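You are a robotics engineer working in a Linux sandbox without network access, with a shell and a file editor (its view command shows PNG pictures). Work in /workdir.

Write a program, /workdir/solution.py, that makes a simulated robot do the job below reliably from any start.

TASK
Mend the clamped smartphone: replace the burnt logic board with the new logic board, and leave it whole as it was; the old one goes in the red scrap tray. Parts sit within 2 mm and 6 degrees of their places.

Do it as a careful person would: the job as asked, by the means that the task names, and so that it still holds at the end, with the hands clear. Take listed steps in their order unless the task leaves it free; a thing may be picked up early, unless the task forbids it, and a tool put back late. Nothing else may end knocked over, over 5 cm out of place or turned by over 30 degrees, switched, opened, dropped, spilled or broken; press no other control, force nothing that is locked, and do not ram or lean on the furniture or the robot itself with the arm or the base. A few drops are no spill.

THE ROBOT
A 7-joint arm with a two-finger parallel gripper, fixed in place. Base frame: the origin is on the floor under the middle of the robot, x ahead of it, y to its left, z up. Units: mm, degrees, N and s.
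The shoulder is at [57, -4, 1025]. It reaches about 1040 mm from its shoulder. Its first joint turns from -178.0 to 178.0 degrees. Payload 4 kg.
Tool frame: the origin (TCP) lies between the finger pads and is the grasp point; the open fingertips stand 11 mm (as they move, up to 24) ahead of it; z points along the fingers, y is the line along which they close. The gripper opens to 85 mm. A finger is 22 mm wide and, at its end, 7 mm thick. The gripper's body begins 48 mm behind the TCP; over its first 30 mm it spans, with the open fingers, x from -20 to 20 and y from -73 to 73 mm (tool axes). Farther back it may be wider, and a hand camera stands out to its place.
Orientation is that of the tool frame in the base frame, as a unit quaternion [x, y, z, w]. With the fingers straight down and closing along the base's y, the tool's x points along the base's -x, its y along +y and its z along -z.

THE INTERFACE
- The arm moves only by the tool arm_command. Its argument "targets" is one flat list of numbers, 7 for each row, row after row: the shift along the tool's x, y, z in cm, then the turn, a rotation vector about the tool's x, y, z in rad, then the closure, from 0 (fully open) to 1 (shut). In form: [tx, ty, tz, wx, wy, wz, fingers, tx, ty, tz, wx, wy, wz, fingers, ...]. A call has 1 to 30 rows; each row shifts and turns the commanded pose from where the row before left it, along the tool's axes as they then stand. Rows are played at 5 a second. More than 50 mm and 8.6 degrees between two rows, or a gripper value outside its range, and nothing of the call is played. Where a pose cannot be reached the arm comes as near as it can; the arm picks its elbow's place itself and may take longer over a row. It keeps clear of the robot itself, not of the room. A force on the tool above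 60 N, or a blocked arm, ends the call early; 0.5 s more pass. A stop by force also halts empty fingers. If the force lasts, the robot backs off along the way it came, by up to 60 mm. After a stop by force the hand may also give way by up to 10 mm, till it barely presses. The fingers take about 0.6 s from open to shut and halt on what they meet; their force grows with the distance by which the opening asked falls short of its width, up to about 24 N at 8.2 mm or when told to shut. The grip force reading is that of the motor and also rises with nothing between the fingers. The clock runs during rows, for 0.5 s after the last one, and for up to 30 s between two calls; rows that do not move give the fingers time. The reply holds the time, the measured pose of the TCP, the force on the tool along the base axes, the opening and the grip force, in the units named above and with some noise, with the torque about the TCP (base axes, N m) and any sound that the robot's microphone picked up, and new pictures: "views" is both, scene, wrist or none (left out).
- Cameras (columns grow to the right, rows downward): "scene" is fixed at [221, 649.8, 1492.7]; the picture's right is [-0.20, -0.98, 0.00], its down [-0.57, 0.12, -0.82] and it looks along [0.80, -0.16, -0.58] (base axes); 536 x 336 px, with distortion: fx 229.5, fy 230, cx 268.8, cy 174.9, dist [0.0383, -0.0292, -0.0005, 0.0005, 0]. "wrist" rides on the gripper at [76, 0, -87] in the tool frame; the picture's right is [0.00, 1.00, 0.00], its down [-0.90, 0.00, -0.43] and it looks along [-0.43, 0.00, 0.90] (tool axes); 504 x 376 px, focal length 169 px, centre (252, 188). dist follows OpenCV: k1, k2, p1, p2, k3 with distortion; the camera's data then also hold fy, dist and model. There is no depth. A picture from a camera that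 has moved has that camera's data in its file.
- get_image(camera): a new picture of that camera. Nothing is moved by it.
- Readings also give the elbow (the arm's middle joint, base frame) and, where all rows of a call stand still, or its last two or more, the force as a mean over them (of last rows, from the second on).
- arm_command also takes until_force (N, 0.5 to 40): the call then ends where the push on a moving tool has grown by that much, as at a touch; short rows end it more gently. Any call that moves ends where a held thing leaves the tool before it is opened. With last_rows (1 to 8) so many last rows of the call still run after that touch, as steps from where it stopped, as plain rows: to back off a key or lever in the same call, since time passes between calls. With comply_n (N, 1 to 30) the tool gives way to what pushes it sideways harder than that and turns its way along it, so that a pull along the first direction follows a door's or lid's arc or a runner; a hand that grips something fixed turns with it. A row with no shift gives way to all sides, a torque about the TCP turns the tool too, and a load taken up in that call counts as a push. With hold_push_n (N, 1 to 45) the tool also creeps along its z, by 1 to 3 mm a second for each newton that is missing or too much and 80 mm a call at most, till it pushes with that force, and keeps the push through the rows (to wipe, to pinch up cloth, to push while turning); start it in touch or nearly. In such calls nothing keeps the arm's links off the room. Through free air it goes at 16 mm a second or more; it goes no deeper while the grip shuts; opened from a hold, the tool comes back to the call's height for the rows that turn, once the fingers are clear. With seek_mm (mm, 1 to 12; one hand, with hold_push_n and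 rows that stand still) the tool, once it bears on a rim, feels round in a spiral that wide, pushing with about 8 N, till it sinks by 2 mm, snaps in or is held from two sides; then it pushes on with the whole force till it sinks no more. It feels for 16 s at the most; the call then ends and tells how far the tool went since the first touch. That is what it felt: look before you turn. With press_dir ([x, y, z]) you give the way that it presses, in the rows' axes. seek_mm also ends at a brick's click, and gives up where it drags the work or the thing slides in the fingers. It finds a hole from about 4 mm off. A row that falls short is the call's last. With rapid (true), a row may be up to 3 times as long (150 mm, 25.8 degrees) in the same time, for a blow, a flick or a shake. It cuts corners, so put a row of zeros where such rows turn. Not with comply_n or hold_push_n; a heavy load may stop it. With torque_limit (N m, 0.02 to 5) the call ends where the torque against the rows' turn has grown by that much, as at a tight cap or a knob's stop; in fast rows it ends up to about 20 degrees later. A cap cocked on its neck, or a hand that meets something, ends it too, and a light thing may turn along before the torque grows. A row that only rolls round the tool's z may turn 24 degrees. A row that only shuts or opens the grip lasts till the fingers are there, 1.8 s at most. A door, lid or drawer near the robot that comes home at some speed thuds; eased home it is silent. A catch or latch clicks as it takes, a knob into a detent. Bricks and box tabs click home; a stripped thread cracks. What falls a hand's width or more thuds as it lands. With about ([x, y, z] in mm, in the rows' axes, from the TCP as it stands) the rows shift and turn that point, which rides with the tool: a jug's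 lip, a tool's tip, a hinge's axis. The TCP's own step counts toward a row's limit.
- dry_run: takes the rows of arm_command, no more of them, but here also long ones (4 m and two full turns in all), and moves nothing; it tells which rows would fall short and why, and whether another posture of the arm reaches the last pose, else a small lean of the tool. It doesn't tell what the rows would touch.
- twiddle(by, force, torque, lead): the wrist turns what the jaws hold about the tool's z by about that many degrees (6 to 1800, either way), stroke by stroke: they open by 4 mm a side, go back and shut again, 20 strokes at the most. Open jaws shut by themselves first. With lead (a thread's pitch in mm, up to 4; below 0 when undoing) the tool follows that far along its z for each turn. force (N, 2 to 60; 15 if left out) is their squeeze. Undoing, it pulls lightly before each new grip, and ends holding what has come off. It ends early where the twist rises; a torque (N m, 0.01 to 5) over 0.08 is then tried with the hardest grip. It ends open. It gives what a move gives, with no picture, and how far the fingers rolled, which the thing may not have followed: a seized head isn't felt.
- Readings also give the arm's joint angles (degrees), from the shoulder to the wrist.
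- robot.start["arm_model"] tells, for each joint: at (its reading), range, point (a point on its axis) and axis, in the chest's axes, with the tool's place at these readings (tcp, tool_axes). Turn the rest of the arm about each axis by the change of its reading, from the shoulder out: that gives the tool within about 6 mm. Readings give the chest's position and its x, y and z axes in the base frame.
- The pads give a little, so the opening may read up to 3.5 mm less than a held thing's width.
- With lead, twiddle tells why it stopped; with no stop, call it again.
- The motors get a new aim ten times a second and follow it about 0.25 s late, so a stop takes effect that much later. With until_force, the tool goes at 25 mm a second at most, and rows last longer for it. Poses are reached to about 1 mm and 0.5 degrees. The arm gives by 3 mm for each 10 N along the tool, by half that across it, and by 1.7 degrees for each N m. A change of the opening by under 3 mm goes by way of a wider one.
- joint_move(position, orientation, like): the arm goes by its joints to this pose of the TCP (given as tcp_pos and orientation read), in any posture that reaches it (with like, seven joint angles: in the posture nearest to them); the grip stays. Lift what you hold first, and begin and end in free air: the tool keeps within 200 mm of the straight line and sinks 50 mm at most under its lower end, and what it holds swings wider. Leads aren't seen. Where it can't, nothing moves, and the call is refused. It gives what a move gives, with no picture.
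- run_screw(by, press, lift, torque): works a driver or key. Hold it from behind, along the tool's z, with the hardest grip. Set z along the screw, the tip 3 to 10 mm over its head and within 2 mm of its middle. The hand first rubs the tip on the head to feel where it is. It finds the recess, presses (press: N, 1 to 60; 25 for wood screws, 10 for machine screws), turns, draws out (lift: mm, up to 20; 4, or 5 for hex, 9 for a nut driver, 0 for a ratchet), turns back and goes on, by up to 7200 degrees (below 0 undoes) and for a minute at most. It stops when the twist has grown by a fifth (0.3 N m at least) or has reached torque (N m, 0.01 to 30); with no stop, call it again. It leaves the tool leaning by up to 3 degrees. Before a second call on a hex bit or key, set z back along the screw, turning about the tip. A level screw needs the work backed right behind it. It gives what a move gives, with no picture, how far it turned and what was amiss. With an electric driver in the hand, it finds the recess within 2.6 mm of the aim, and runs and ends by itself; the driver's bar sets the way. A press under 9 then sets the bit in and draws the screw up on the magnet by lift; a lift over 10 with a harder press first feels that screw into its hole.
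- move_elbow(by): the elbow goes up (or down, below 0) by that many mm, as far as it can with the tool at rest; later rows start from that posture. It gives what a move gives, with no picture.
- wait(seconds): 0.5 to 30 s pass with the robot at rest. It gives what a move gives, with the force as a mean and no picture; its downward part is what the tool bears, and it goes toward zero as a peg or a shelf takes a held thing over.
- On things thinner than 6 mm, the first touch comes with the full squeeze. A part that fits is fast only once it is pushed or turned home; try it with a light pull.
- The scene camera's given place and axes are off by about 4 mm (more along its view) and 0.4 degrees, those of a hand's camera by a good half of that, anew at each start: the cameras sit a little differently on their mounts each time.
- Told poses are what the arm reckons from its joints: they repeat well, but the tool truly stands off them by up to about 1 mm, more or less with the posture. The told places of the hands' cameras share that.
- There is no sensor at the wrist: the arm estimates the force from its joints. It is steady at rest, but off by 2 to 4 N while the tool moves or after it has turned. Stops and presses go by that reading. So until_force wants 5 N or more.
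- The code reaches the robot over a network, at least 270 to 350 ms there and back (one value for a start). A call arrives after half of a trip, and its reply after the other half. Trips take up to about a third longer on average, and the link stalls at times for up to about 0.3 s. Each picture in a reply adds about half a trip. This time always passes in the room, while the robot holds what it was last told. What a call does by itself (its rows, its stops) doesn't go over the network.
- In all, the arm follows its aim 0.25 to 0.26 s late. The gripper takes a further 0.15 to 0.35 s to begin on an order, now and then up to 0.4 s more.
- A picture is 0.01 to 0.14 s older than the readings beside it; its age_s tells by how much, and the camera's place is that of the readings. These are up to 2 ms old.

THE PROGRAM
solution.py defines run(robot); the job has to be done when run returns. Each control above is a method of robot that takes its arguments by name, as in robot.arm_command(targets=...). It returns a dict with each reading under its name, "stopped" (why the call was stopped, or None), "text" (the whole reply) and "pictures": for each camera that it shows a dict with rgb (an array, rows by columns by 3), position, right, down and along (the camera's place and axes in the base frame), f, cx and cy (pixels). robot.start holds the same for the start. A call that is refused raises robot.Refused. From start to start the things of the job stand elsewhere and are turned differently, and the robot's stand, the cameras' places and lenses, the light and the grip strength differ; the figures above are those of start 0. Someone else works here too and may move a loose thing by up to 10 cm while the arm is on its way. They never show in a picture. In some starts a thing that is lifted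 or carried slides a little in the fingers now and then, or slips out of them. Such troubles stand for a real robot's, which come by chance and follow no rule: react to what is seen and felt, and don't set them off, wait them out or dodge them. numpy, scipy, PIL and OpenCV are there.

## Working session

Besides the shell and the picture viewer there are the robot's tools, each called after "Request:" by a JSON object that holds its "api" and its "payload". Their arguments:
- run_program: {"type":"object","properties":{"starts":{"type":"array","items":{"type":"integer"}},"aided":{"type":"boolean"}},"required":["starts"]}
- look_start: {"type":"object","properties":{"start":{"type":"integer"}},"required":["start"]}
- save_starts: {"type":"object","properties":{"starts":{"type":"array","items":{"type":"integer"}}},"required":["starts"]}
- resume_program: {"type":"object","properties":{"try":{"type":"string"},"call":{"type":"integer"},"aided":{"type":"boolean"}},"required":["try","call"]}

Start 0 reads:
t: 0.0
tcp_pos: [456.3, 58.8, 1086.2]
orientation: [0.002, 1.0, 0.0, 0.0]
ft_force: [0.0, 0.0, 0.0]
wrist_torque: [0.0, 0.0, 0.0]
gripper_width: 85.3
grasp_force: 0.0
joint angles: [-34.1, 22.0, -62.1, 83.8, 19.4, 85.7, 152.1]
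elbow: [181.1, -93.1, 1417.0]
chest position: [-0.1, 0.1, 1024.8]
chest axes: [[1.0, 0.0004, 0.0], [-0.0004, 1.0, 0.0], [0.0, 0.0, 1.0]]
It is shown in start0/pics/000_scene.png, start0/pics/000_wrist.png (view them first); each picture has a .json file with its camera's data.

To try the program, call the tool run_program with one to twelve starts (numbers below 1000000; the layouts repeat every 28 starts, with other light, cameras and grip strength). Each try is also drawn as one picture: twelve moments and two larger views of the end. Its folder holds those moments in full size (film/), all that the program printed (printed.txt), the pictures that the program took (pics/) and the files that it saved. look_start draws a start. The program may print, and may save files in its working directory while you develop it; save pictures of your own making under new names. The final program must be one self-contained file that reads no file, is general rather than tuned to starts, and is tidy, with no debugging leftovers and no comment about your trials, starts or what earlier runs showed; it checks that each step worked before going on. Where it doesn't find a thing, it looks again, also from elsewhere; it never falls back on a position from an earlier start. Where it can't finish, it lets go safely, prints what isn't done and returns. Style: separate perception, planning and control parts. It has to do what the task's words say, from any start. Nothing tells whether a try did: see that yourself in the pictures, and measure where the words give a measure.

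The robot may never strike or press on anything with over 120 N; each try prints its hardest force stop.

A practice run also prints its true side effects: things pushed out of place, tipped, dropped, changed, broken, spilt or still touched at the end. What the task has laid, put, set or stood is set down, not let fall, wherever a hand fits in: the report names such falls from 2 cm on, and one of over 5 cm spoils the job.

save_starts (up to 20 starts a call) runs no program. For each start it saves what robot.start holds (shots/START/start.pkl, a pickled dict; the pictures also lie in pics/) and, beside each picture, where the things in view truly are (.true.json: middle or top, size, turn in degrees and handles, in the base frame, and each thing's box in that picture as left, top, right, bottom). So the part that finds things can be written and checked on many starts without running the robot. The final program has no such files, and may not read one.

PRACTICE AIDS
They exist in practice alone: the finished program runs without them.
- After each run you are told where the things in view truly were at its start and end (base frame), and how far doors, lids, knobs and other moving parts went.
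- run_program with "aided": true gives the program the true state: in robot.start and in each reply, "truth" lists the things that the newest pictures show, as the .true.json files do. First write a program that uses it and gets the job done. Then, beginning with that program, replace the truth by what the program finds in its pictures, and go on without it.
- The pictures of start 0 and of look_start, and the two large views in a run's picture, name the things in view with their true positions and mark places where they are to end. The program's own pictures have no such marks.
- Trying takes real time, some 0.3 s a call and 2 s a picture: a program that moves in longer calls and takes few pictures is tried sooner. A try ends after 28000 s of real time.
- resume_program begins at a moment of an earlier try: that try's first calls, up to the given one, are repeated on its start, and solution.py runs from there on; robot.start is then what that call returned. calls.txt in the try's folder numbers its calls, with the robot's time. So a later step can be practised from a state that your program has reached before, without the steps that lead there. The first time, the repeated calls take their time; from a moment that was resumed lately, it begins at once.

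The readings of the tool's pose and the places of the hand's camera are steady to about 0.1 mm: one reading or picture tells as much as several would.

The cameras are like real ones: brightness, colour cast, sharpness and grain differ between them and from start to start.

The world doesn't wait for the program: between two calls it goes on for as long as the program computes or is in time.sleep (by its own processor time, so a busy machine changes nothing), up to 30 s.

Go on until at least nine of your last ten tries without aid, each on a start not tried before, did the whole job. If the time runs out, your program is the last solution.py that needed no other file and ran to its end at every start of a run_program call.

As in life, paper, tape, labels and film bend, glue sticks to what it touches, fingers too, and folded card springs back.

```bash
cd /workdir; ls -laR . | head -50; cat start0/pics/*.json; nproc; free -g; python3 -c "import cv2, scipy, numpy; print(cv2.__version__, scipy.__version__, numpy.__version__)"
```

```text
.:
total 16
drwxr-xr-x  4 agent agent 4096 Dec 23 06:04 .
drwxr-xr-x 22 root  root  4096 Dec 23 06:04 ..
drwxr-xr-x  2 agent agent 4096 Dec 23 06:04 pics
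drwxr-xr-x  3 agent agent 4096 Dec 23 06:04 start0

./pics:
total 8
drwxr-xr-x 2 agent agent 4096 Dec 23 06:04 .
drwxr-xr-x 4 agent agent 4096 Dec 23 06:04 ..

./start0:
total 12
drwxr-xr-x 3 agent agent 4096 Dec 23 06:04 .
drwxr-xr-x 4 agent agent 4096 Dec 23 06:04 ..
drwxr-xr-x 2 agent agent 4096 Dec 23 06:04 pics

./start0/pics:
total 580
drwxr-xr-x 2 agent agent   4096 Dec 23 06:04 .
drwxr-xr-x 3 agent agent   4096 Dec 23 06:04 ..
-rw-r--r-- 1 agent agent    273 Jan  1  1970 000_scene.json
-rw-r--r-- 1 agent agent 284867 Jan  1  1970 000_scene.png
-rw-r--r-- 1 agent agent    192 Jan  1  1970 000_wrist.json
-rw-r--r-- 1 agent agent 287710 Jan  1  1970 000_wrist.png
{"position": [221.0, 649.8, 1492.7], "right": [-0.2005, -0.9797, 0.0], "down": [-0.5663, 0.1159, -0.816], "along": [0.7994, -0.1636, -0.578], "f": 229.5, "cx": 268.8, "cy": 174.9, "fy": 230.0, "dist": [0.0383, -0.0292, -0.0005, 0.0005, 0], "model": "radial", "age_s": 0.04}{"position": [380.0, 58.2, 1172.9], "right": [0.001, 1.0, -0.001], "down": [0.9025, -0.0004, 0.4308], "along": [0.4308, -0.0013, -0.9024], "f": 169.0, "cx": 252.0, "cy": 188.0, "age_s": 0.022}2
               total        used        free      shared  buff/cache   available
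Mem:               3           0           3           0           0           3
Swap:              0           0           0
4.12.0 1.16.1 2.3.5
```

View /workdir/start0/pics/000_scene.png

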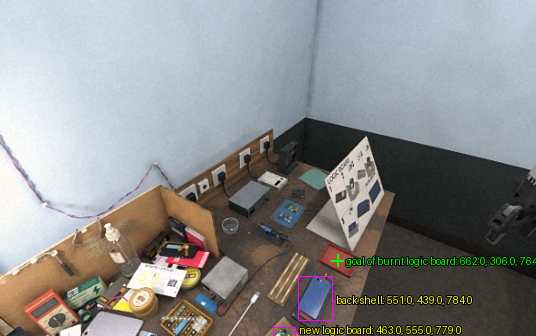

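View /workdir/start0/pics/000_wrist.png

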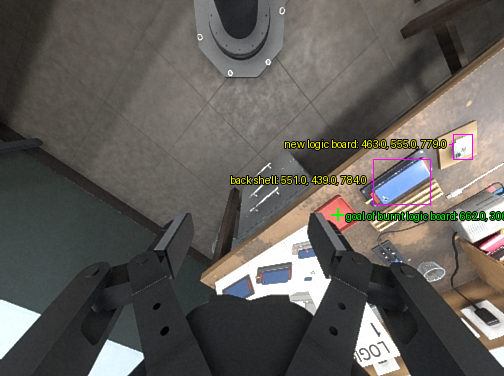

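Request:
{"api": "save_starts", "payload": {"starts": [0,1,2,3,4,5,6,7,8,9,10,11,12,13,14,15,16,17,18,19]}}

```text
shots/0: start.pkl, pics/000_scene.true.json, pics/000_wrist.true.json
shots/1: start.pkl, pics/000_scene.true.json, pics/000_wrist.true.json
shots/2: start.pkl, pics/000_scene.true.json, pics/000_wrist.true.json
shots/3: start.pkl, pics/000_scene.true.json, pics/000_wrist.true.json
shots/4: start.pkl, pics/000_scene.true.json, pics/000_wrist.true.json
shots/5: start.pkl, pics/000_scene.true.json, pics/000_wrist.true.json
shots/6: start.pkl, pics/000_scene.true.json, pics/000_wrist.true.json
shots/7: start.pkl, pics/000_scene.true.json, pics/000_wrist.true.json
shots/8: start.pkl, pics/000_scene.true.json, pics/000_wrist.true.json
shots/9: start.pkl, pics/000_scene.true.json, pics/000_wrist.true.json
shots/10: start.pkl, pics/000_scene.true.json, pics/000_wrist.true.json
shots/11: start.pkl, pics/000_scene.true.json, pics/000_wrist.true.json
shots/12: start.pkl, pics/000_scene.true.json, pics/000_wrist.true.json
shots/13: start.pkl, pics/000_scene.true.json, pics/000_wrist.true.json
shots/14: start.pkl, pics/000_scene.true.json, pics/000_wrist.true.json
shots/15: start.pkl, pics/000_scene.true.json, pics/000_wrist.true.json
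shots/16: start.pkl, pics/000_scene.true.json, pics/000_wrist.true.json
shots/17: start.pkl, pics/000_scene.true.json, pics/000_wrist.true.json
shots/18: start.pkl, pics/000_scene.true.json, pics/000_wrist.true.json
shots/19: start.pkl, pics/000_scene.true.json, pics/000_wrist.true.json
```

Request:
{"api": "look_start", "payload": {"start": 1}}

```text
t: 0.0
tcp_pos: [18.6, 375.9, 1083.0]
orientation: [0.0, 1.0, 0.0, 0.0]
ft_force: [0.0, 0.0, 0.0]
wrist_torque: [0.0, 0.0, 0.0]
gripper_width: 85.3
grasp_force: 0.1
joint angles: [94.7, 9.3, -1.6, 89.4, 0.3, 81.3, 83.6]
elbow: [59.9, 68.0, 1440.1]
chest position: [-0.0, 0.0, 1024.7]
chest axes: [[1.0, 0.0004, 0.0], [-0.0004, 1.0, 0.0], [0.0, 0.0, 1.0]]
pictures: runs/002_start1/pics/000_scene.png, runs/002_start1/pics/000_wrist.png
```

```bash
cd /workdir; ls -R shots/0 runs; cat shots/0/pics/*.true.json; python3 -c "
import pickle
d=pickle.load(open('shots/0/start.pkl','rb'))
for k,v in d.items():
    if k=='pictures':
        for c,p in v.items(): print(c,{a:(b if a!='rgb' else b.shape) for a,b in p.items()})
    else: print(k,v)
"
```

```text
runs:
002_start1

runs/002_start1:
pics

runs/002_start1/pics:
000_scene.json
000_scene.png
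000_wrist.json
000_wrist.png

shots/0:
pics
start.pkl

shots/0/pics:
000_scene.json
000_scene.png
000_scene.true.json
000_wrist.json
000_wrist.png
000_wrist.true.json
{"time_s": 0.0, "things": [{"name": "new logic board", "centre": [463.0, 555.0, 779.0], "size": [36.0, 51.0, 5.0], "yaw": -60.0, "tilt": 0, "foot_top_z": [776.0, 781.0], "box": [273, 327, 295, 353]}, {"name": "back shell", "centre": [551.0, 439.0, 784.0], "size": [122.0, 58.0, 9.0], "yaw": -45.0, "tilt": 0, "foot_top_z": [780.0, 788.0], "box": [298, 276, 332, 320]}, {"name": "red scrap tray", "top": [662.0, 306.0, 764.0], "size": [84.0, 104.0], "yaw": -45.0}]}{"time_s": 0.0, "things": [{"name": "new logic board", "centre": [463.0, 555.0, 779.0], "size": [36.0, 51.0, 5.0], "yaw": -60.0, "tilt": 0, "foot_top_z": [776.0, 781.0], "box": [453, 134, 472, 159]}, {"name": "back shell", "centre": [551.0, 439.0, 784.0], "size": [122.0, 58.0, 9.0], "yaw": -45.0, "tilt": 0, "foot_top_z": [780.0, 788.0], "box": [373, 159, 430, 204]}, {"name": "red scrap tray", "top": [662.0, 306.0, 764.0], "size": [84.0, 104.0], "yaw": -45.0}]}stopped None
text t: 0.0
tcp_pos: [456.3, 58.8, 1086.2]
orientation: [0.002, 1.0, 0.0, 0.0]
ft_force: [0.0, 0.0, 0.0]
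wrist_torque: [0.0, 0.0, 0.0]
gripper_width: 85.3
grasp_force: 0.0
joint angles: [-34.1, 22.0, -62.1, 83.8, 19.4, 85.7, 152.1]
elbow: [181.1, -93.1, 1417.0]
chest position: [-0.1, 0.1, 1024.8]
chest axes: [[1.0, 0.0004, 0.0], [-0.0004, 1.0, 0.0], [0.0, 0.0, 1.0]]
t 0.0
tcp_pos [456.3, 58.8, 1086.2]
orientation [0.002, 1.0, 0.0, 0.0]
ft_force [0.0, 0.0, 0.0]
wrist_torque [0.0, 0.0, 0.0]
gripper_width 85.3
grasp_force 0.0
joint angles [-34.1, 22.0, -62.1, 83.8, 19.4, 85.7, 152.1]
elbow [181.1, -93.1, 1417.0]
chest position [-0.1, 0.1, 1024.8]
chest axes [[1.0, 0.0004, 0.0], [-0.0004, 1.0, 0.0], [0.0, 0.0, 1.0]]
scene {'position': array([ 221. ,  649.8, 1492.7]), 'right': array([-0.2005, -0.9797,  0.    ]), 'down': array([-0.5663,  0.1159, -0.816 ]), 'along': array([ 0.7994, -0.1636, -0.578 ]), 'f': 229.5, 'cx': 268.8, 'cy': 174.9, 'fy': 230.0, 'dist': array([ 0.0383, -0.0292, -0.0005,  0.0005,  0.    ]), 'model': 'radial', 'age_s': 0.04, 'rgb': (336, 536, 3)}
wrist {'position': array([ 380. ,   58.2, 1172.9]), 'right': array([ 0.001,  1.   , -0.001]), 'down': array([ 9.025e-01, -4.000e-04,  4.308e-01]), 'along': array([ 0.4308, -0.0013, -0.9024]), 'f': 169.0, 'cx': 252.0, 'cy': 188.0, 'age_s': 0.022, 'rgb': (376, 504, 3)}
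arm_model {'at': [-34.05, 22.02, -62.08, 83.8, 19.43, 85.73, 152.12], 'range': [[-175.0, 175.0], [-126.0, 126.0], [-175.0, 175.0], [2.0, 145.0], [-175.0, 175.0], [-117.0, 117.0], [-175.0, 175.0]], 'point': [[60.0, 0.0, -128.4], [57.0, -4.5, 0.0], [118.8, -53.9, 195.0], [181.4, -92.7, 392.2], [362.8, 9.3, 378.8], [456.3, 58.6, 370.9], [456.3, 58.7, 203.5]], 'axis': [[0.0, 0.0, 1.0], [0.5599, 0.8285, 0.0], [-0.3106, 0.2099, -0.9271], [-0.4165, 0.8467, 0.3312], [-0.883, -0.4634, 0.0744], [-0.4648, 0.8854, -0.0006], [-0.0004, 0.0005, 1.0]], 'slides': [False, False, False, False, False, False, False], 'tcp': [456.3, 58.6, 61.4], 'tool_axes': [[-1.0, 0.0032, -0.0004], [0.0032, 1.0, -0.0005], [0.0004, -0.0005, -1.0]]}
```

View /workdir/runs/002_start1/pics/000_scene.png

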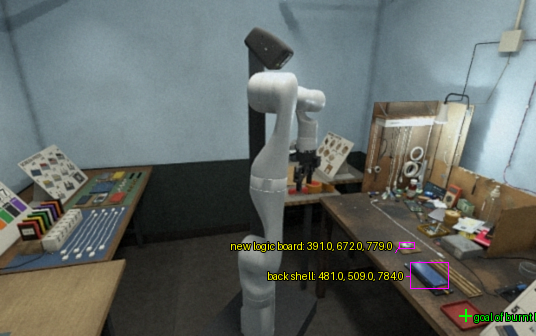

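View /workdir/runs/002_start1/pics/000_wrist.png

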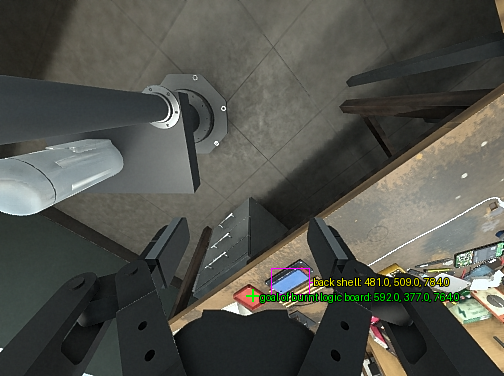

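```bash
cd /workdir; python3 -c "
import pickle,json,numpy as np
for s in range(20):
    d=pickle.load(open(f'shots/{s}/start.pkl','rb'))
    print(s,d['tcp_pos'],d['orientation'],d['chest position'], 'scene',d['pictures']['scene']['position'],d['pictures']['scene']['along'],d['pictures']['scene']['f'],d['pictures']['wrist']['f'], d['pictures']['wrist']['rgb'].shape, d['pictures']['wrist'].get('dist'))
    for c in ['scene','wrist']:
        t=json.load(open(f'shots/{s}/pics/000_{c}.true.json'))
        print('    ',c,[(x['name'],x.get('centre',x.get('top')),x['yaw'],x['size']) for x in t['things']])
"
python3 -c "
from PIL import Image
for c in ['scene','wrist']:
  for k in range(2):
    ims=[Image.open(f'/workdir/shots/{s}/pics/000_{c}.png') for s in range(k*10,k*10+10)]
    w,h=ims[0].size
    M=Image.new('RGB',(w*3,h*4))
    for i,im in enumerate(ims): M.paste(im,((i%3)*w,(i//3)*h))
    M.save(f'/tmp/m_{c}{k}.png')
"
```

```text
0 [456.3, 58.8, 1086.2] [0.002, 1.0, 0.0, 0.0] [-0.1, 0.1, 1024.8] scene [ 221.   649.8 1492.7] [ 0.7994 -0.1636 -0.578 ] 229.5 169.0 (376, 504, 3) None
     scene [('new logic board', [463.0, 555.0, 779.0], -60.0, [36.0, 51.0, 5.0]), ('back shell', [551.0, 439.0, 784.0], -45.0, [122.0, 58.0, 9.0]), ('red scrap tray', [662.0, 306.0, 764.0], -45.0, [84.0, 104.0])]
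     wrist [('new logic board', [463.0, 555.0, 779.0], -60.0, [36.0, 51.0, 5.0]), ('back shell', [551.0, 439.0, 784.0], -45.0, [122.0, 58.0, 9.0]), ('red scrap tray', [662.0, 306.0, 764.0], -45.0, [84.0, 104.0])]
1 [18.6, 375.9, 1083.0] [0.0, 1.0, 0.0, 0.0] [-0.0, 0.0, 1024.7] scene [ 399.4 -499.  1493. ] [-0.4877  0.7946 -0.3615] 270.6 169.0 (376, 504, 3) None
     scene [('new logic board', [391.0, 672.0, 779.0], -47.0, [36.0, 51.0, 5.0]), ('back shell', [481.0, 509.0, 784.0], -45.0, [122.0, 58.0, 9.0]), ('red scrap tray', [592.0, 377.0, 764.0], -45.0, [84.0, 104.0])]
     wrist [('new logic board', [391.0, 672.0, 779.0], -47.0, [36.0, 51.0, 5.0]), ('back shell', [481.0, 509.0, 784.0], -45.0, [122.0, 58.0, 9.0]), ('red scrap tray', [592.0, 377.0, 764.0], -45.0, [84.0, 104.0])]
2 [89.1, 365.3, 1101.0] [-0.001, 1.0, 0.0, 0.0] [-0.0, -0.1, 1024.8] scene [ 400.2  499.6 1492.3] [ 0.1466 -0.2968 -0.9436] 218.5 169.0 (376, 504, 3) None
     scene [('new logic board', [415.0, 658.0, 779.0], -58.0, [36.0, 51.0, 5.0]), ('back shell', [516.0, 474.0, 784.0], -45.0, [122.0, 58.0, 9.0]), ('red scrap tray', [627.0, 342.0, 764.0], -45.0, [84.0, 104.0])]
     wrist [('new logic board', [415.0, 658.0, 779.0], -58.0, [36.0, 51.0, 5.0]), ('back shell', [516.0, 474.0, 784.0], -45.0, [122.0, 58.0, 9.0]), ('red scrap tray', [627.0, 342.0, 764.0], -45.0, [84.0, 104.0])]
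3 [218.3, 404.5, 1038.1] [-0.001, 1.0, 0.0, 0.0] [-0.1, 0.1, 1024.8] scene [  50.5  649.5 1492.4] [ 0.4029 -0.4072 -0.8197] 248.8 169.0 (376, 504, 3) None
     scene [('new logic board', [494.0, 513.0, 779.0], -46.0, [36.0, 51.0, 5.0]), ('back shell', [551.0, 368.0, 784.0], -45.0, [122.0, 58.0, 9.0]), ('red scrap tray', [662.0, 236.0, 764.0], -45.0, [84.0, 104.0]), ('small block rest', [494.0, 513.0, 768.0], -46.0, [80.0, 90.0, 16.0])]
     wrist [('new logic board', [494.0, 513.0, 779.0], -46.0, [36.0, 51.0, 5.0]), ('back shell', [551.0, 368.0, 784.0], -45.0, [122.0, 58.0, 9.0]), ('red scrap tray', [662.0, 236.0, 764.0], -45.0, [84.0, 104.0]), ('small block rest', [494.0, 513.0, 768.0], -46.0, [80.0, 90.0, 16.0])]
4 [457.9, 40.0, 1043.9] [-0.001, 1.0, 0.0, 0.0] [0.0, 0.0, 1024.8] scene [  51.  -649.6 1332.9] [ 0.8156  0.3699 -0.445 ] 248.4 169.0 (376, 504, 3) None
     scene [('new logic board', [410.0, 509.0, 779.0], -57.0, [36.0, 51.0, 5.0]), ('back shell', [551.0, 368.0, 784.0], -45.0, [122.0, 58.0, 9.0]), ('red scrap tray', [662.0, 236.0, 764.0], -45.0, [84.0, 104.0]), ('red scrap tray', [662.0, 236.0, 769.0], -45.0, [90.0, 110.0, 18.0])]
     wrist [('new logic board', [410.0, 509.0, 779.0], -57.0, [36.0, 51.0, 5.0]), ('back shell', [551.0, 368.0, 784.0], -45.0, [122.0, 58.0, 9.0]), ('red scrap tray', [662.0, 236.0, 764.0], -45.0, [84.0, 104.0]), ('red scrap tray', [662.0, 236.0, 769.0], -45.0, [90.0, 110.0, 18.0])]
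5 [193.5, 417.2, 1071.0] [-0.001, 1.0, 0.0, 0.0] [-0.1, -0.0, 1024.8] scene [ 219.8 -648.9 1332.9] [-0.1259  0.8765 -0.4647] 279.2 169.0 (376, 504, 3) None
     scene [('new logic board', [396.0, 541.0, 779.0], -78.0, [36.0, 51.0, 5.0]), ('back shell', [481.0, 368.0, 784.0], -45.0, [122.0, 58.0, 9.0]), ('red scrap tray', [592.0, 236.0, 764.0], -45.0, [84.0, 104.0]), ('small block rest', [396.0, 541.0, 768.0], -78.0, [80.0, 90.0, 16.0])]
     wrist [('new logic board', [396.0, 541.0, 779.0], -78.0, [36.0, 51.0, 5.0]), ('back shell', [481.0, 368.0, 784.0], -45.0, [122.0, 58.0, 9.0]), ('red scrap tray', [592.0, 236.0, 764.0], -45.0, [84.0, 104.0]), ('small block rest', [396.0, 541.0, 768.0], -78.0, [80.0, 90.0, 16.0])]
6 [168.5, 402.3, 1005.9] [0.0, 1.0, 0.0, 0.0] [-0.2, -0.0, 1024.8] scene [ 400.3  649.2 1332.6] [ 0.1874 -0.6509 -0.7357] 228.6 169.0 (376, 504, 3) None
     scene [('new logic board', [470.0, 537.0, 779.0], -69.0, [36.0, 51.0, 5.0]), ('back shell', [552.0, 368.0, 784.0], -45.0, [122.0, 58.0, 9.0]), ('red scrap tray', [663.0, 235.0, 764.0], -45.0, [84.0, 104.0]), ('small block rest', [470.0, 537.0, 768.0], -69.0, [80.0, 90.0, 16.0])]
     wrist [('new logic board', [470.0, 537.0, 779.0], -69.0, [36.0, 51.0, 5.0]), ('back shell', [552.0, 368.0, 784.0], -45.0, [122.0, 58.0, 9.0]), ('red scrap tray', [663.0, 235.0, 764.0], -45.0, [84.0, 104.0]), ('small block rest', [470.0, 537.0, 768.0], -69.0, [80.0, 90.0, 16.0])]
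7 [288.7, 357.3, 1075.5] [0.0, 1.0, 0.001, -0.001] [0.2, 0.0, 1024.9] scene [ 399.5  649.4 1332.5] [-0.4112 -0.4174 -0.8104] 229.7 169.0 (376, 504, 3) None
     scene [('new logic board', [358.0, 601.0, 779.0], -51.0, [36.0, 51.0, 5.0]), ('back shell', [516.0, 474.0, 784.0], -45.0, [122.0, 58.0, 9.0]), ('red scrap tray', [627.0, 342.0, 764.0], -45.0, [84.0, 104.0]), ('small block rest', [358.0, 601.0, 768.0], -51.0, [80.0, 90.0, 16.0])]
     wrist [('new logic board', [358.0, 601.0, 779.0], -51.0, [36.0, 51.0, 5.0]), ('back shell', [516.0, 474.0, 784.0], -45.0, [122.0, 58.0, 9.0]), ('red scrap tray', [627.0, 342.0, 764.0], -45.0, [84.0, 104.0]), ('small block rest', [358.0, 601.0, 768.0], -51.0, [80.0, 90.0, 16.0])]
8 [130.1, 471.0, 1037.0] [0.0, 1.0, 0.0, 0.0] [0.1, -0.0, 1024.8] scene [ 220.3 -649.  1332.8] [ 0.2425  0.8203 -0.5179] 272.3 169.0 (376, 504, 3) None
     scene [('new logic board', [419.0, 643.0, 779.0], -46.0, [36.0, 51.0, 5.0]), ('back shell', [481.0, 509.0, 784.0], -45.0, [122.0, 58.0, 9.0]), ('red scrap tray', [592.0, 377.0, 764.0], -45.0, [84.0, 104.0]), ('small block rest', [419.0, 643.0, 768.0], -46.0, [80.0, 90.0, 16.0])]
     wrist [('new logic board', [419.0, 643.0, 779.0], -46.0, [36.0, 51.0, 5.0]), ('back shell', [481.0, 509.0, 784.0], -45.0, [122.0, 58.0, 9.0]), ('red scrap tray', [592.0, 377.0, 764.0], -45.0, [84.0, 104.0]), ('small block rest', [419.0, 643.0, 768.0], -46.0, [80.0, 90.0, 16.0])]
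9 [306.0, 343.3, 1089.1] [-0.001, 1.0, 0.0, 0.0] [0.2, -0.0, 1024.8] scene [  50.4  649.2 1332.6] [ 0.2606 -0.6684 -0.6966] 242.1 169.0 (376, 504, 3) None
     scene [('new logic board', [384.0, 633.0, 779.0], -31.0, [36.0, 51.0, 5.0]), ('back shell', [445.0, 474.0, 784.0], -45.0, [122.0, 58.0, 9.0]), ('red scrap tray', [556.0, 342.0, 764.0], -45.0, [84.0, 104.0]), ('red scrap tray', [556.0, 342.0, 769.0], -45.0, [90.0, 110.0, 18.0]), ('ribbed rest', [528.0, 528.0, 768.0], -45.0, [190.0, 58.0, 16.0]), ('small block rest', [384.0, 633.0, 768.0], -31.0, [80.0, 90.0, 16.0])]
     wrist [('new logic board', [384.0, 633.0, 779.0], -31.0, [36.0, 51.0, 5.0]), ('back shell', [445.0, 474.0, 784.0], -45.0, [122.0, 58.0, 9.0]), ('red scrap tray', [556.0, 342.0, 764.0], -45.0, [84.0, 104.0]), ('red scrap tray', [556.0, 342.0, 769.0], -45.0, [90.0, 110.0, 18.0]), ('ribbed rest', [528.0, 528.0, 768.0], -45.0, [190.0, 58.0, 16.0]), ('small block rest', [384.0, 633.0, 768.0], -31.0, [80.0, 90.0, 16.0])]
10 [278.9, 366.2, 1019.3] [-0.001, 1.0, 0.001, 0.0] [-0.1, 0.1, 1024.9] scene [  50.   649.1 1492.6] [-0.0028 -0.686  -0.7276] 226.5 169.0 (376, 504, 3) NoneTraceback (most recent call last):
  File "<string>", line 8, in <module>
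    print('    ',c,[(x['name'],x.get('centre',x.get('top')),x['yaw'],x['size']) for x in t['things']])
                                                            ~^^^^^^^
KeyError: 'yaw'
```

View /tmp/m_scene0.png

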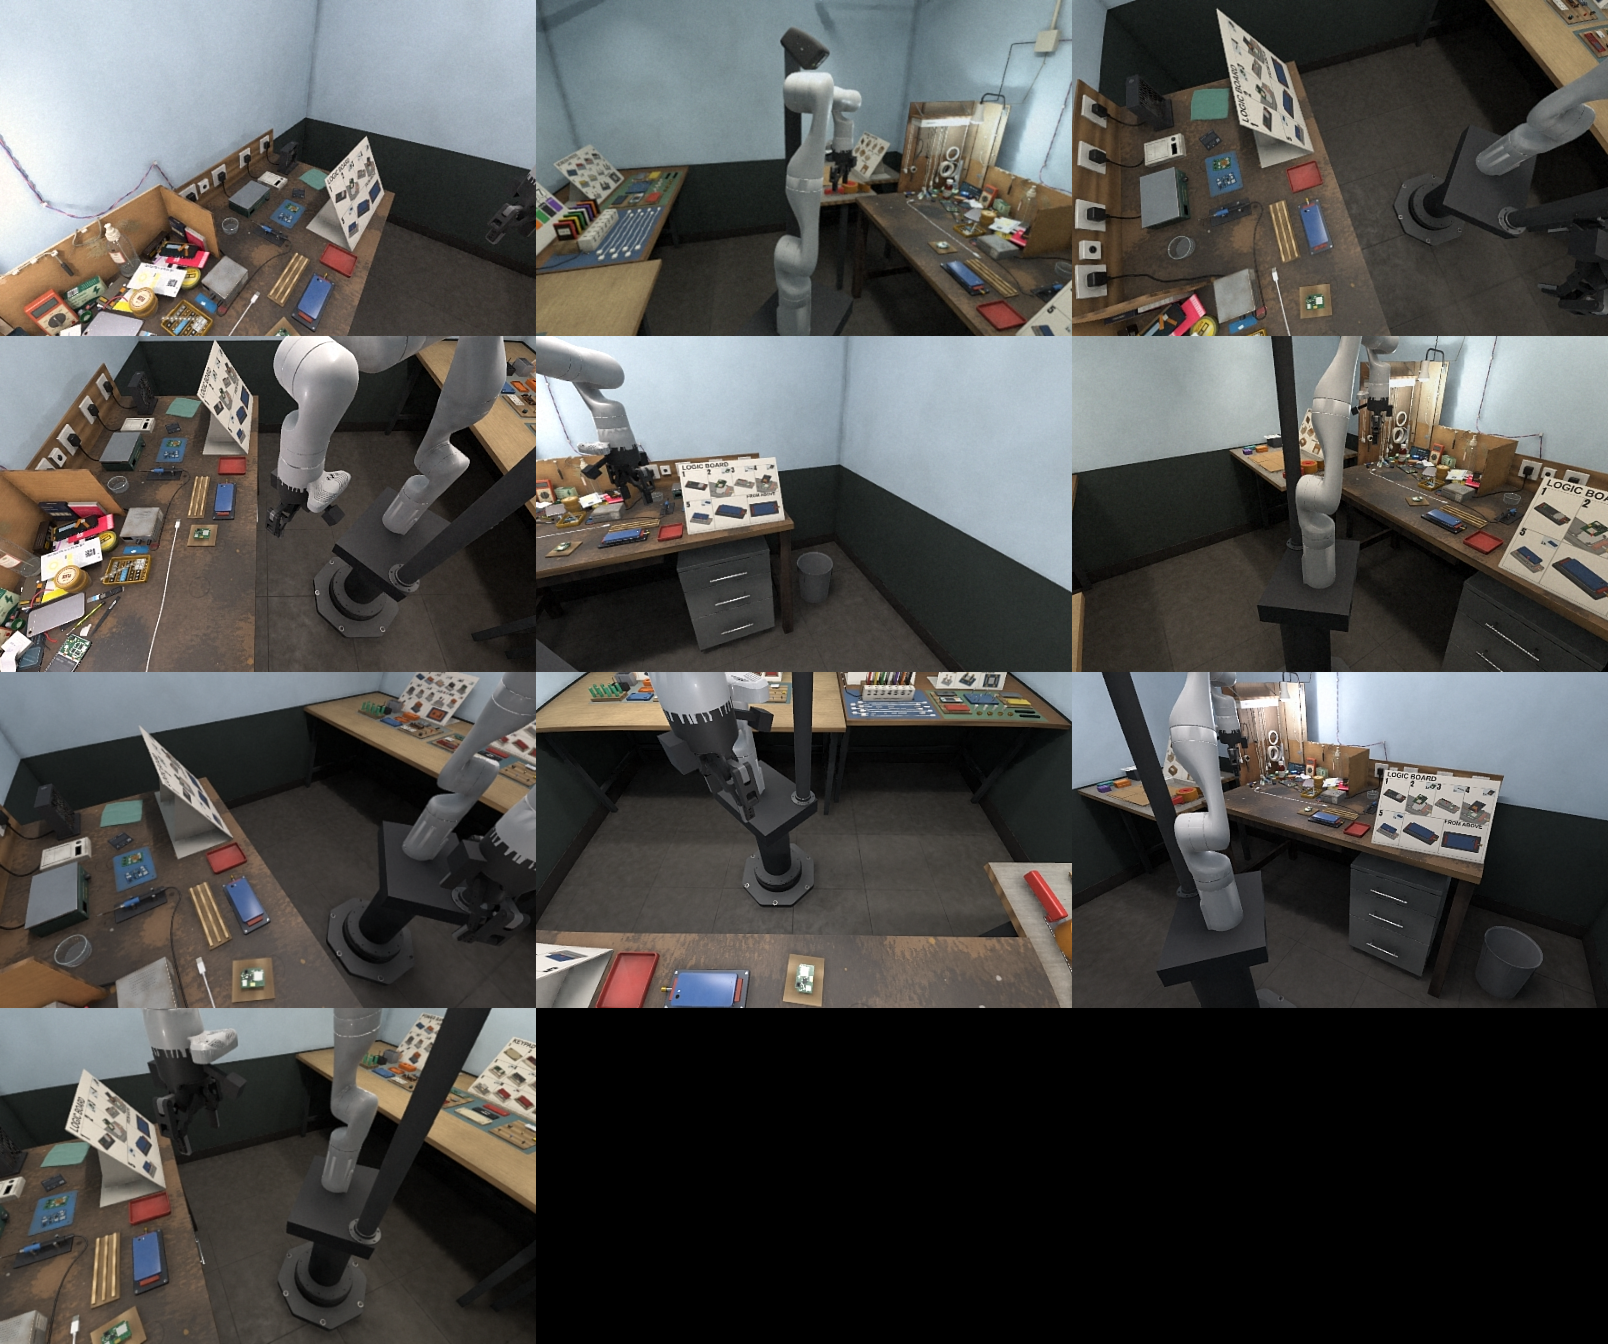

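View /tmp/m_wrist0.png

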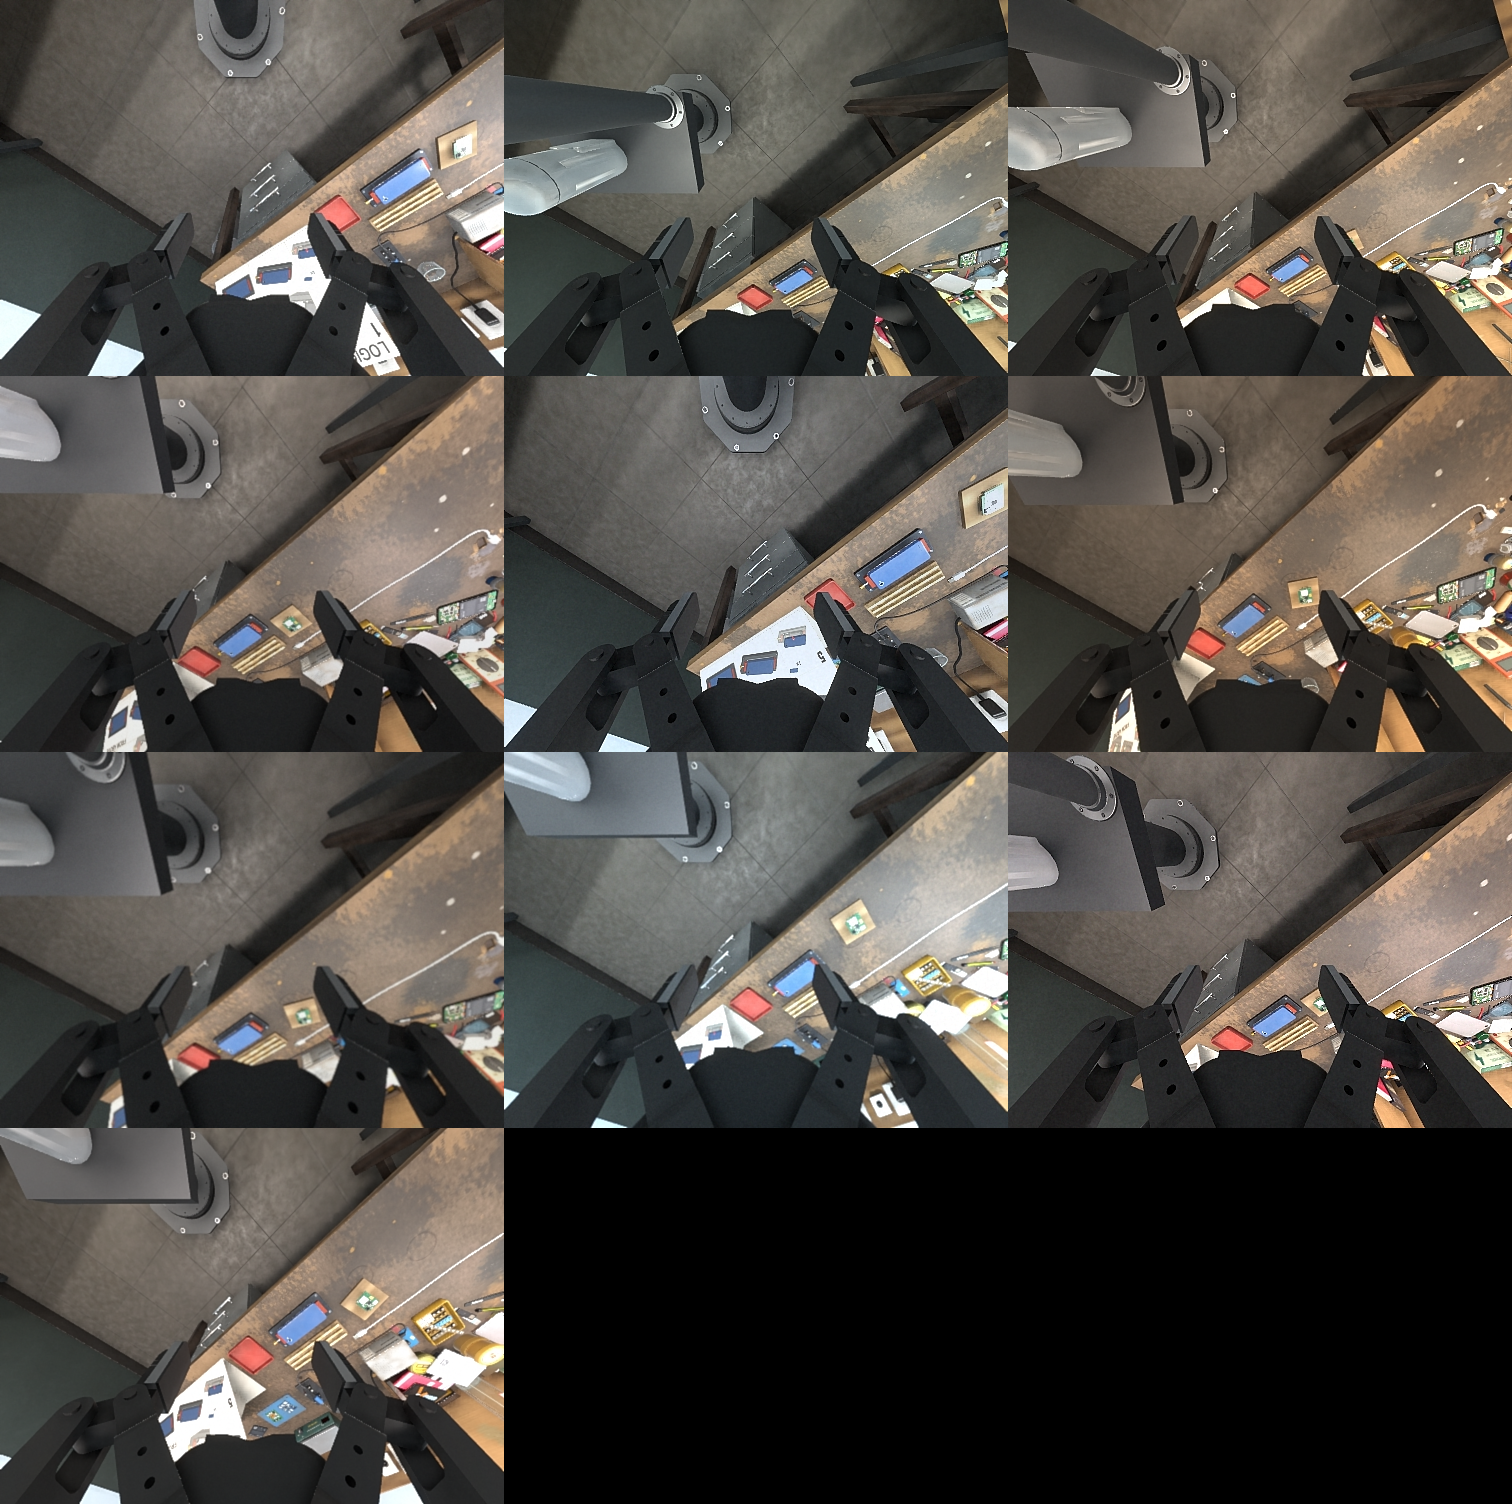

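Request:
{"api": "save_starts", "payload": {"starts": [20,21,22,23,24,25,26,27,28,29,30,31,32,33,34,35,36,37,38,39]}}

```text
shots/20: start.pkl, pics/000_scene.true.json, pics/000_wrist.true.json
shots/21: start.pkl, pics/000_scene.true.json, pics/000_wrist.true.json
shots/22: start.pkl, pics/000_scene.true.json, pics/000_wrist.true.json
shots/23: start.pkl, pics/000_scene.true.json, pics/000_wrist.true.json
shots/24: start.pkl, pics/000_scene.true.json, pics/000_wrist.true.json
shots/25: start.pkl, pics/000_scene.true.json, pics/000_wrist.true.json
shots/26: start.pkl, pics/000_scene.true.json, pics/000_wrist.true.json
shots/27: start.pkl, pics/000_scene.true.json, pics/000_wrist.true.json
shots/28: start.pkl, pics/000_scene.true.json, pics/000_wrist.true.json
shots/29: start.pkl, pics/000_scene.true.json, pics/000_wrist.true.json
shots/30: start.pkl, pics/000_scene.true.json, pics/000_wrist.true.json
shots/31: start.pkl, pics/000_scene.true.json, pics/000_wrist.true.json
shots/32: start.pkl, pics/000_scene.true.json, pics/000_wrist.true.json
shots/33: start.pkl, pics/000_scene.true.json, pics/000_wrist.true.json
shots/34: start.pkl, pics/000_scene.true.json, pics/000_wrist.true.json
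shots/35: start.pkl, pics/000_scene.true.json, pics/000_wrist.true.json
shots/36: start.pkl, pics/000_scene.true.json, pics/000_wrist.true.json
shots/37: start.pkl, pics/000_scene.true.json, pics/000_wrist.true.json
shots/38: start.pkl, pics/000_scene.true.json, pics/000_wrist.true.json
shots/39: start.pkl, pics/000_scene.true.json, pics/000_wrist.true.json
```

```bash
cd /workdir; python3 -c "
import pickle,json,numpy as np
names={}
for s in range(40):
    d=pickle.load(open(f'shots/{s}/start.pkl','rb'))
    seen={}
    for c in ['scene','wrist']:
        t=json.load(open(f'shots/{s}/pics/000_{c}.true.json'))
        for x in t['things']:
            seen.setdefault(x['name'],x); names.setdefault(x['name'],x)
    print(s,d['tcp_pos'],[(n[:9],[int(v) for v in x.get('centre',x.get('top'))][:2],x.get('yaw')) for n,x in seen.items() if n in ('new logic board','back shell','red scrap tray','ribbed rest')])
for n,x in names.items(): print(x)
"
```

```text
0 [456.3, 58.8, 1086.2] [('new logic', [463, 555], -60.0), ('back shel', [551, 439], -45.0), ('red scrap', [662, 306], -45.0)]
1 [18.6, 375.9, 1083.0] [('new logic', [391, 672], -47.0), ('back shel', [481, 509], -45.0), ('red scrap', [592, 377], -45.0)]
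2 [89.1, 365.3, 1101.0] [('new logic', [415, 658], -58.0), ('back shel', [516, 474], -45.0), ('red scrap', [627, 342], -45.0)]
3 [218.3, 404.5, 1038.1] [('new logic', [494, 513], -46.0), ('back shel', [551, 368], -45.0), ('red scrap', [662, 236], -45.0)]
4 [457.9, 40.0, 1043.9] [('new logic', [410, 509], -57.0), ('back shel', [551, 368], -45.0), ('red scrap', [662, 236], -45.0)]
5 [193.5, 417.2, 1071.0] [('new logic', [396, 541], -78.0), ('back shel', [481, 368], -45.0), ('red scrap', [592, 236], -45.0)]
6 [168.5, 402.3, 1005.9] [('new logic', [470, 537], -69.0), ('back shel', [552, 368], -45.0), ('red scrap', [663, 235], -45.0)]
7 [288.7, 357.3, 1075.5] [('new logic', [358, 601], -51.0), ('back shel', [516, 474], -45.0), ('red scrap', [627, 342], -45.0)]
8 [130.1, 471.0, 1037.0] [('new logic', [419, 643], -46.0), ('back shel', [481, 509], -45.0), ('red scrap', [592, 377], -45.0)]
9 [306.0, 343.3, 1089.1] [('new logic', [384, 633], -31.0), ('back shel', [445, 474], -45.0), ('red scrap', [556, 342], -45.0), ('ribbed re', [528, 528], -45.0)]
10 [278.9, 366.2, 1019.3] [('new logic', [384, 551], -50.0), ('back shel', [481, 368], -45.0), ('red scrap', [592, 236], -45.0), ('ribbed re', [563, 422], -45.0)]
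11 [542.7, 38.3, 1014.8] [('new logic', [387, 560], -17.0), ('back shel', [516, 474], -45.0), ('red scrap', [627, 342], -45.0)]
12 [149.8, 399.4, 1047.1] [('new logic', [392, 615], -50.0), ('back shel', [516, 474], -45.0), ('red scrap', [627, 342], -45.0)]
13 [459.1, -21.6, 1043.5] [('new logic', [386, 481], -56.0), ('back shel', [516, 332], -45.0), ('red scrap', [627, 200], -45.0)]
14 [37.8, 455.6, 1015.9] [('new logic', [383, 694], -37.0), ('back shel', [481, 509], -45.0), ('red scrap', [592, 377], -45.0)]
15 [457.7, 7.6, 1032.0] [('new logic', [435, 646], -14.0), ('back shel', [516, 474], -45.0), ('red scrap', [627, 342], -45.0)]
16 [87.8, 366.3, 1090.0] [('new logic', [425, 527], -23.0), ('back shel', [481, 368], -45.0), ('red scrap', [592, 236], -45.0)]
17 [247.1, 387.8, 1069.8] [('new logic', [279, 643], -57.0), ('back shel', [410, 509], -45.0), ('red scrap', [521, 377], -45.0), ('ribbed re', [493, 564], -45.0)]
18 [248.8, 386.7, 1085.3] [('new logic', [346, 555], -25.0), ('back shel', [481, 438], -45.0), ('red scrap', [592, 306], -45.0)]
19 [406.0, 263.3, 1072.9] [('new logic', [414, 579], -38.0), ('back shel', [481, 438], -45.0), ('red scrap', [592, 306], -45.0), ('ribbed re', [564, 493], -45.0)]
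20 [458.4, -36.7, 1086.9] [('new logic', [445, 573], -12.0), ('back shel', [516, 403], -45.0), ('red scrap', [627, 271], -45.0)]
21 [520.1, 156.8, 1091.9] [('new logic', [364, 660], -38.0), ('back shel', [445, 474], -45.0), ('red scrap', [556, 342], -45.0)]
22 [293.2, 352.4, 1045.5] [('new logic', [365, 707], -29.0), ('back shel', [445, 545], -45.0), ('red scrap', [556, 412], -45.0), ('ribbed re', [528, 599], -45.0)]
23 [327.5, 321.6, 1092.1] [('new logic', [427, 546], -38.0), ('back shel', [516, 403], -45.0), ('red scrap', [627, 271], -45.0), ('ribbed re', [599, 458], -45.0)]
24 [542.9, 26.7, 1005.4] [('new logic', [407, 625], -69.0), ('back shel', [516, 474], -45.0), ('red scrap', [627, 342], -45.0)]
25 [372.2, 270.9, 1098.5] [('new logic', [373, 581], -66.0), ('back shel', [516, 474], -45.0), ('red scrap', [627, 342], -45.0)]
26 [450.2, 45.8, 1111.0] [('new logic', [343, 581], -23.0), ('back shel', [445, 403], -45.0), ('red scrap', [556, 271], -45.0)]
27 [171.8, 335.0, 1096.6] [('new logic', [358, 651], -41.0), ('back shel', [516, 545], -45.0), ('red scrap', [627, 412], -45.0)]
28 [468.8, 59.0, 1087.5] [('new logic', [463, 555], -60.0), ('back shel', [552, 438], -45.0), ('red scrap', [663, 306], -45.0)]
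29 [476.4, 28.5, 1077.9] [('new logic', [391, 671], -48.0), ('back shel', [481, 509], -45.0), ('red scrap', [592, 377], -45.0)]
30 [245.5, 284.4, 1106.2] [('new logic', [415, 658], -58.0), ('back shel', [516, 474], -45.0), ('red scrap', [627, 342], -45.0)]
31 [220.8, 403.2, 1018.2] [('new logic', [494, 513], -46.0), ('back shel', [551, 368], -45.0), ('red scrap', [662, 236], -45.0)]
32 [452.7, 80.8, 1029.9] [('new logic', [410, 509], -57.0), ('back shel', [551, 368], -45.0), ('red scrap', [662, 236], -45.0)]
33 [425.2, 174.4, 1078.6] [('new logic', [396, 541], -78.0), ('back shel', [481, 368], -45.0), ('red scrap', [592, 236], -45.0), ('ribbed re', [563, 422], -45.0)]
34 [416.8, 130.7, 1024.6] [('new logic', [469, 537], -69.0), ('back shel', [551, 368], -45.0), ('red scrap', [662, 236], -45.0), ('ribbed re', [634, 422], -45.0)]
35 [281.6, 358.4, 1016.9] [('new logic', [357, 601], -51.0), ('back shel', [516, 474], -45.0), ('red scrap', [627, 342], -45.0), ('ribbed re', [599, 528], -45.0)]
36 [-5.4, 460.0, 1023.4] [('new logic', [419, 643], -46.0), ('back shel', [481, 509], -45.0), ('red scrap', [592, 377], -45.0)]
37 [379.9, 194.9, 1110.6] [('new logic', [384, 633], -31.0), ('back shel', [445, 474], -45.0), ('red scrap', [556, 342], -45.0)]
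38 [360.9, 284.7, 1083.2] [('new logic', [384, 551], -50.0), ('back shel', [481, 368], -45.0), ('red scrap', [592, 236], -45.0), ('ribbed re', [563, 422], -45.0)]
39 [55.9, 422.9, 1005.8] [('new logic', [387, 560], -17.0), ('back shel', [516, 474], -45.0), ('red scrap', [627, 342], -45.0)]
{'name': 'new logic board', 'centre': [463.0, 555.0, 779.0], 'size': [36.0, 51.0, 5.0], 'yaw': -60.0, 'tilt': 0, 'foot_top_z': [776.0, 781.0], 'box': [273, 327, 295, 353]}
{'name': 'back shell', 'centre': [551.0, 439.0, 784.0], 'size': [122.0, 58.0, 9.0], 'yaw': -45.0, 'tilt': 0, 'foot_top_z': [780.0, 788.0], 'box': [298, 276, 332, 320]}
{'name': 'red scrap tray', 'top': [662.0, 306.0, 764.0], 'size': [84.0, 104.0], 'yaw': -45.0}
{'name': 'small block rest', 'centre': [494.0, 513.0, 768.0], 'size': [80.0, 90.0, 16.0], 'yaw': -46.0, 'tilt': 0, 'foot_top_z': [760.0, 776.0], 'box': [187, 189, 218, 211]}
{'name': 'ribbed rest', 'centre': [528.0, 528.0, 768.0], 'size': [190.0, 58.0, 16.0], 'yaw': -45.0, 'tilt': 0, 'foot_top_z': [760.0, 776.0], 'box': [90, 224, 121, 301]}
{'name': 'data cable USB plug', 'centre': [520.0, 547.0, 764.0], 'size': [42.0, 14.0, 8.0], 'yaw': -45.0, 'tilt': 0, 'foot_top_z': [760.0, 768.0], 'box': [86, 330, 97, 346]}
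{'name': 'soldering iron cord', 'centre': [593.0, 526.0, 765.0], 'corners': [[504.0, 663.0, 773.0], [488.0, 650.0, 764.0], [682.0, 383.0, 772.0], [697.0, 393.0, 785.0]], 'top_z': 785.0, 'box': [56, 273, 77, 363]}
{'name': 'sim tray', 'centre': [507.0, 643.0, 761.0], 'size': [30.0, 14.0, 1.0], 'yaw': -124.0, 'tilt': 0, 'foot_top_z': [760.0, 761.0]}
{'name': 'board change leaflet', 'centre': [853.0, 164.0, 893.0], 'size': [420.0, 193.0, 265.0], 'yaw': -44.0, 'tilt': 0, 'foot_top_z': [760.0, 1025.0], 'box': [476, 122, 553, 247]}
```

```bash
cd /workdir; grep -l leaflet shots/*/pics/*.true.json; mkdir -p dev; cat > dev/lib.py <<'EOF'
import numpy as np, pickle, cv2
from scipy.spatial.transform import Rotation as Rot

def unit(v):
    v=np.asarray(v,float); return v/np.linalg.norm(v)

def down_R(yaw_deg, pitch_deg=0.0, roll_deg=0.0):
    """tool x points (horizontally) along yaw; pitch about tool y"""
    a=np.radians(yaw_deg)
    x=np.array([np.cos(a),np.sin(a),0]); z=np.array([0,0,-1.]); y=np.cross(z,x)
    return np.column_stack([x,y,z])@Rot.from_euler('y',pitch_deg,degrees=True).as_matrix()@Rot.from_euler('x',roll_deg,degrees=True).as_matrix()

class Arm:
    def __init__(s,robot):
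        s.r=robot; s.last=robot.start; s.grip=max(0.,min(1.,1-robot.start['gripper_width']/85.)) if robot.start['gripper_width']<84 else 0.
        s.sync(); s.n=0
    def sync(s):
        s.p=np.array(s.last['tcp_pos'],float); s.R=Rot.from_quat(s.last['orientation']).as_matrix()
    def rows(s,p,R,step=40.,ang=8.,grip=None):
        g=s.grip if grip is None else grip
        rv=Rot.from_matrix(s.R.T@R).as_rotvec()
        n=int(max(1,np.ceil(np.linalg.norm(p-s.p)/step),np.ceil(np.degrees(np.linalg.norm(rv))/ang)))
        out=[]; Rc=s.R.copy()
        for i in range(n):
            d=Rc.T@((p-s.p)/n)
            out.append([*(d/10),*(rv/n),g]); Rc=Rc@Rot.from_rotvec(rv/n).as_matrix()
        return out
    def go(s,p,R=None,step=40.,ang=8.,grip=None,views=None,settle=0,**kw):
        p=np.array(p,float); R=s.R if R is None else R
        rows=s.rows(p,R,step,ang,grip)
        if grip is not None: s.grip=grip
        rows+= [[0,0,0,0,0,0,s.grip]]*settle
        while rows:
            ch,rows=rows[:30],rows[30:]
            k=dict(kw)
            if views and not rows: k['views']=views
            s.last=s.r.arm_command(targets=[float(v) for r in ch for v in r],**k)
            if s.last['stopped']:
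                print('STOPPED',s.last['stopped']); s.sync(); return s.last
        s.p=p; s.R=R
        return s.last
    def show(s,tag=''):
        l=s.last
        print(tag,'t',l['t'],'p',l['tcp_pos'],'cmd',np.round(s.p,1),'F',l['ft_force'],'T',l['wrist_torque'],'w',l['gripper_width'],'gf',l['grasp_force'],'q',l['joint angles'],'stop',l['stopped'])
    def snap(s,name,cam='wrist'):
        r=s.r.get_image(camera=cam)
        pic=r['pictures'][cam]
        pickle.dump({k:v for k,v in r.items()},open(f'{name}.pkl','wb'))
        return r
    def cam_go(s,cam_pos,R,**kw):
        return s.go(np.array(cam_pos)-R@np.array([76,0,-87.]),R,**kw)
EOF
cat > dev/e1.py <<'EOF'
def run(robot):
    a=Arm(robot)
    T={t['name']:t for t in robot.start['truth']} if isinstance(robot.start.get('truth'),list) else robot.start.get('truth')
    print(T)
    P=np.array([551.,439,784])
    u=unit([1,-1,0]); v=unit([1,1,0])
    R=down_R(-135)
    a.go(P+[0,0,200]-v*60,R,settle=2); a.show(); print(a.last['text']); r=a.snap('o1'); print(r['truth'])
    a.go(P+[0,0,100],R,settle=2); a.show(); r=a.snap('o2'); print(r['truth'])
    a.go(P+[0,0,40],R,settle=2); a.show(); r=a.snap('o3')
    R=down_R(-135,20)
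    a.cam_go(P+[0,0,100]-v*10,R,settle=2); a.show(); r=a.snap('o4')
    R=down_R(-135)
    a.go(P+[0,0,200]-v*60,R,settle=2)
    # leaflet
    L=P+u*408+v*30+[0,0,110]
    R=down_R(90*0-135,-40)
    R=down_R(-135,-35)
    a.go(P-v*200+[0,0,250],R); a.show()
    a.cam_go(L-v*260+[0,0,130],R,settle=2); a.show(); r=a.snap('o5'); print(r['truth'])
EOF
cat dev/lib.py dev/e1.py > solution.py; python3 - <<'EOF'
import json,glob
for f in glob.glob('/workdir/shots/*/pics/*.true.json'):
    t=json.load(open(f))['things']
    if any('leaflet' in x['name'] for x in t): print(f,[(x['name'],x.get('centre')) for x in t if x['name'] in('back shell','board change leaflet')])
EOF
```

```text
shots/11/pics/000_scene.true.json
shots/11/pics/000_wrist.true.json
shots/21/pics/000_scene.true.json
shots/21/pics/000_wrist.true.json
shots/24/pics/000_scene.true.json
shots/24/pics/000_wrist.true.json
shots/26/pics/000_scene.true.json
shots/26/pics/000_wrist.true.json
/workdir/shots/26/pics/000_wrist.true.json [('back shell', [445.0, 403.0, 784.0]), ('board change leaflet', [787.0, 91.0, 893.0])]
/workdir/shots/26/pics/000_scene.true.json [('back shell', [445.0, 403.0, 784.0]), ('board change leaflet', [787.0, 91.0, 893.0])]
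/workdir/shots/21/pics/000_wrist.true.json [('back shell', [445.0, 474.0, 784.0]), ('board change leaflet', [791.0, 157.0, 893.0])]
/workdir/shots/21/pics/000_scene.true.json [('back shell', [445.0, 474.0, 784.0]), ('board change leaflet', [791.0, 157.0, 893.0])]
/workdir/shots/11/pics/000_wrist.true.json [('back shell', [516.0, 474.0, 784.0]), ('board change leaflet', [853.0, 164.0, 893.0])]
/workdir/shots/11/pics/000_scene.true.json [('back shell', [516.0, 474.0, 784.0]), ('board change leaflet', [853.0, 164.0, 893.0])]
/workdir/shots/24/pics/000_wrist.true.json [('back shell', [516.0, 474.0, 784.0]), ('board change leaflet', [854.0, 178.0, 893.0])]
/workdir/shots/24/pics/000_scene.true.json [('back shell', [516.0, 474.0, 784.0]), ('board change leaflet', [854.0, 178.0, 893.0])]
```

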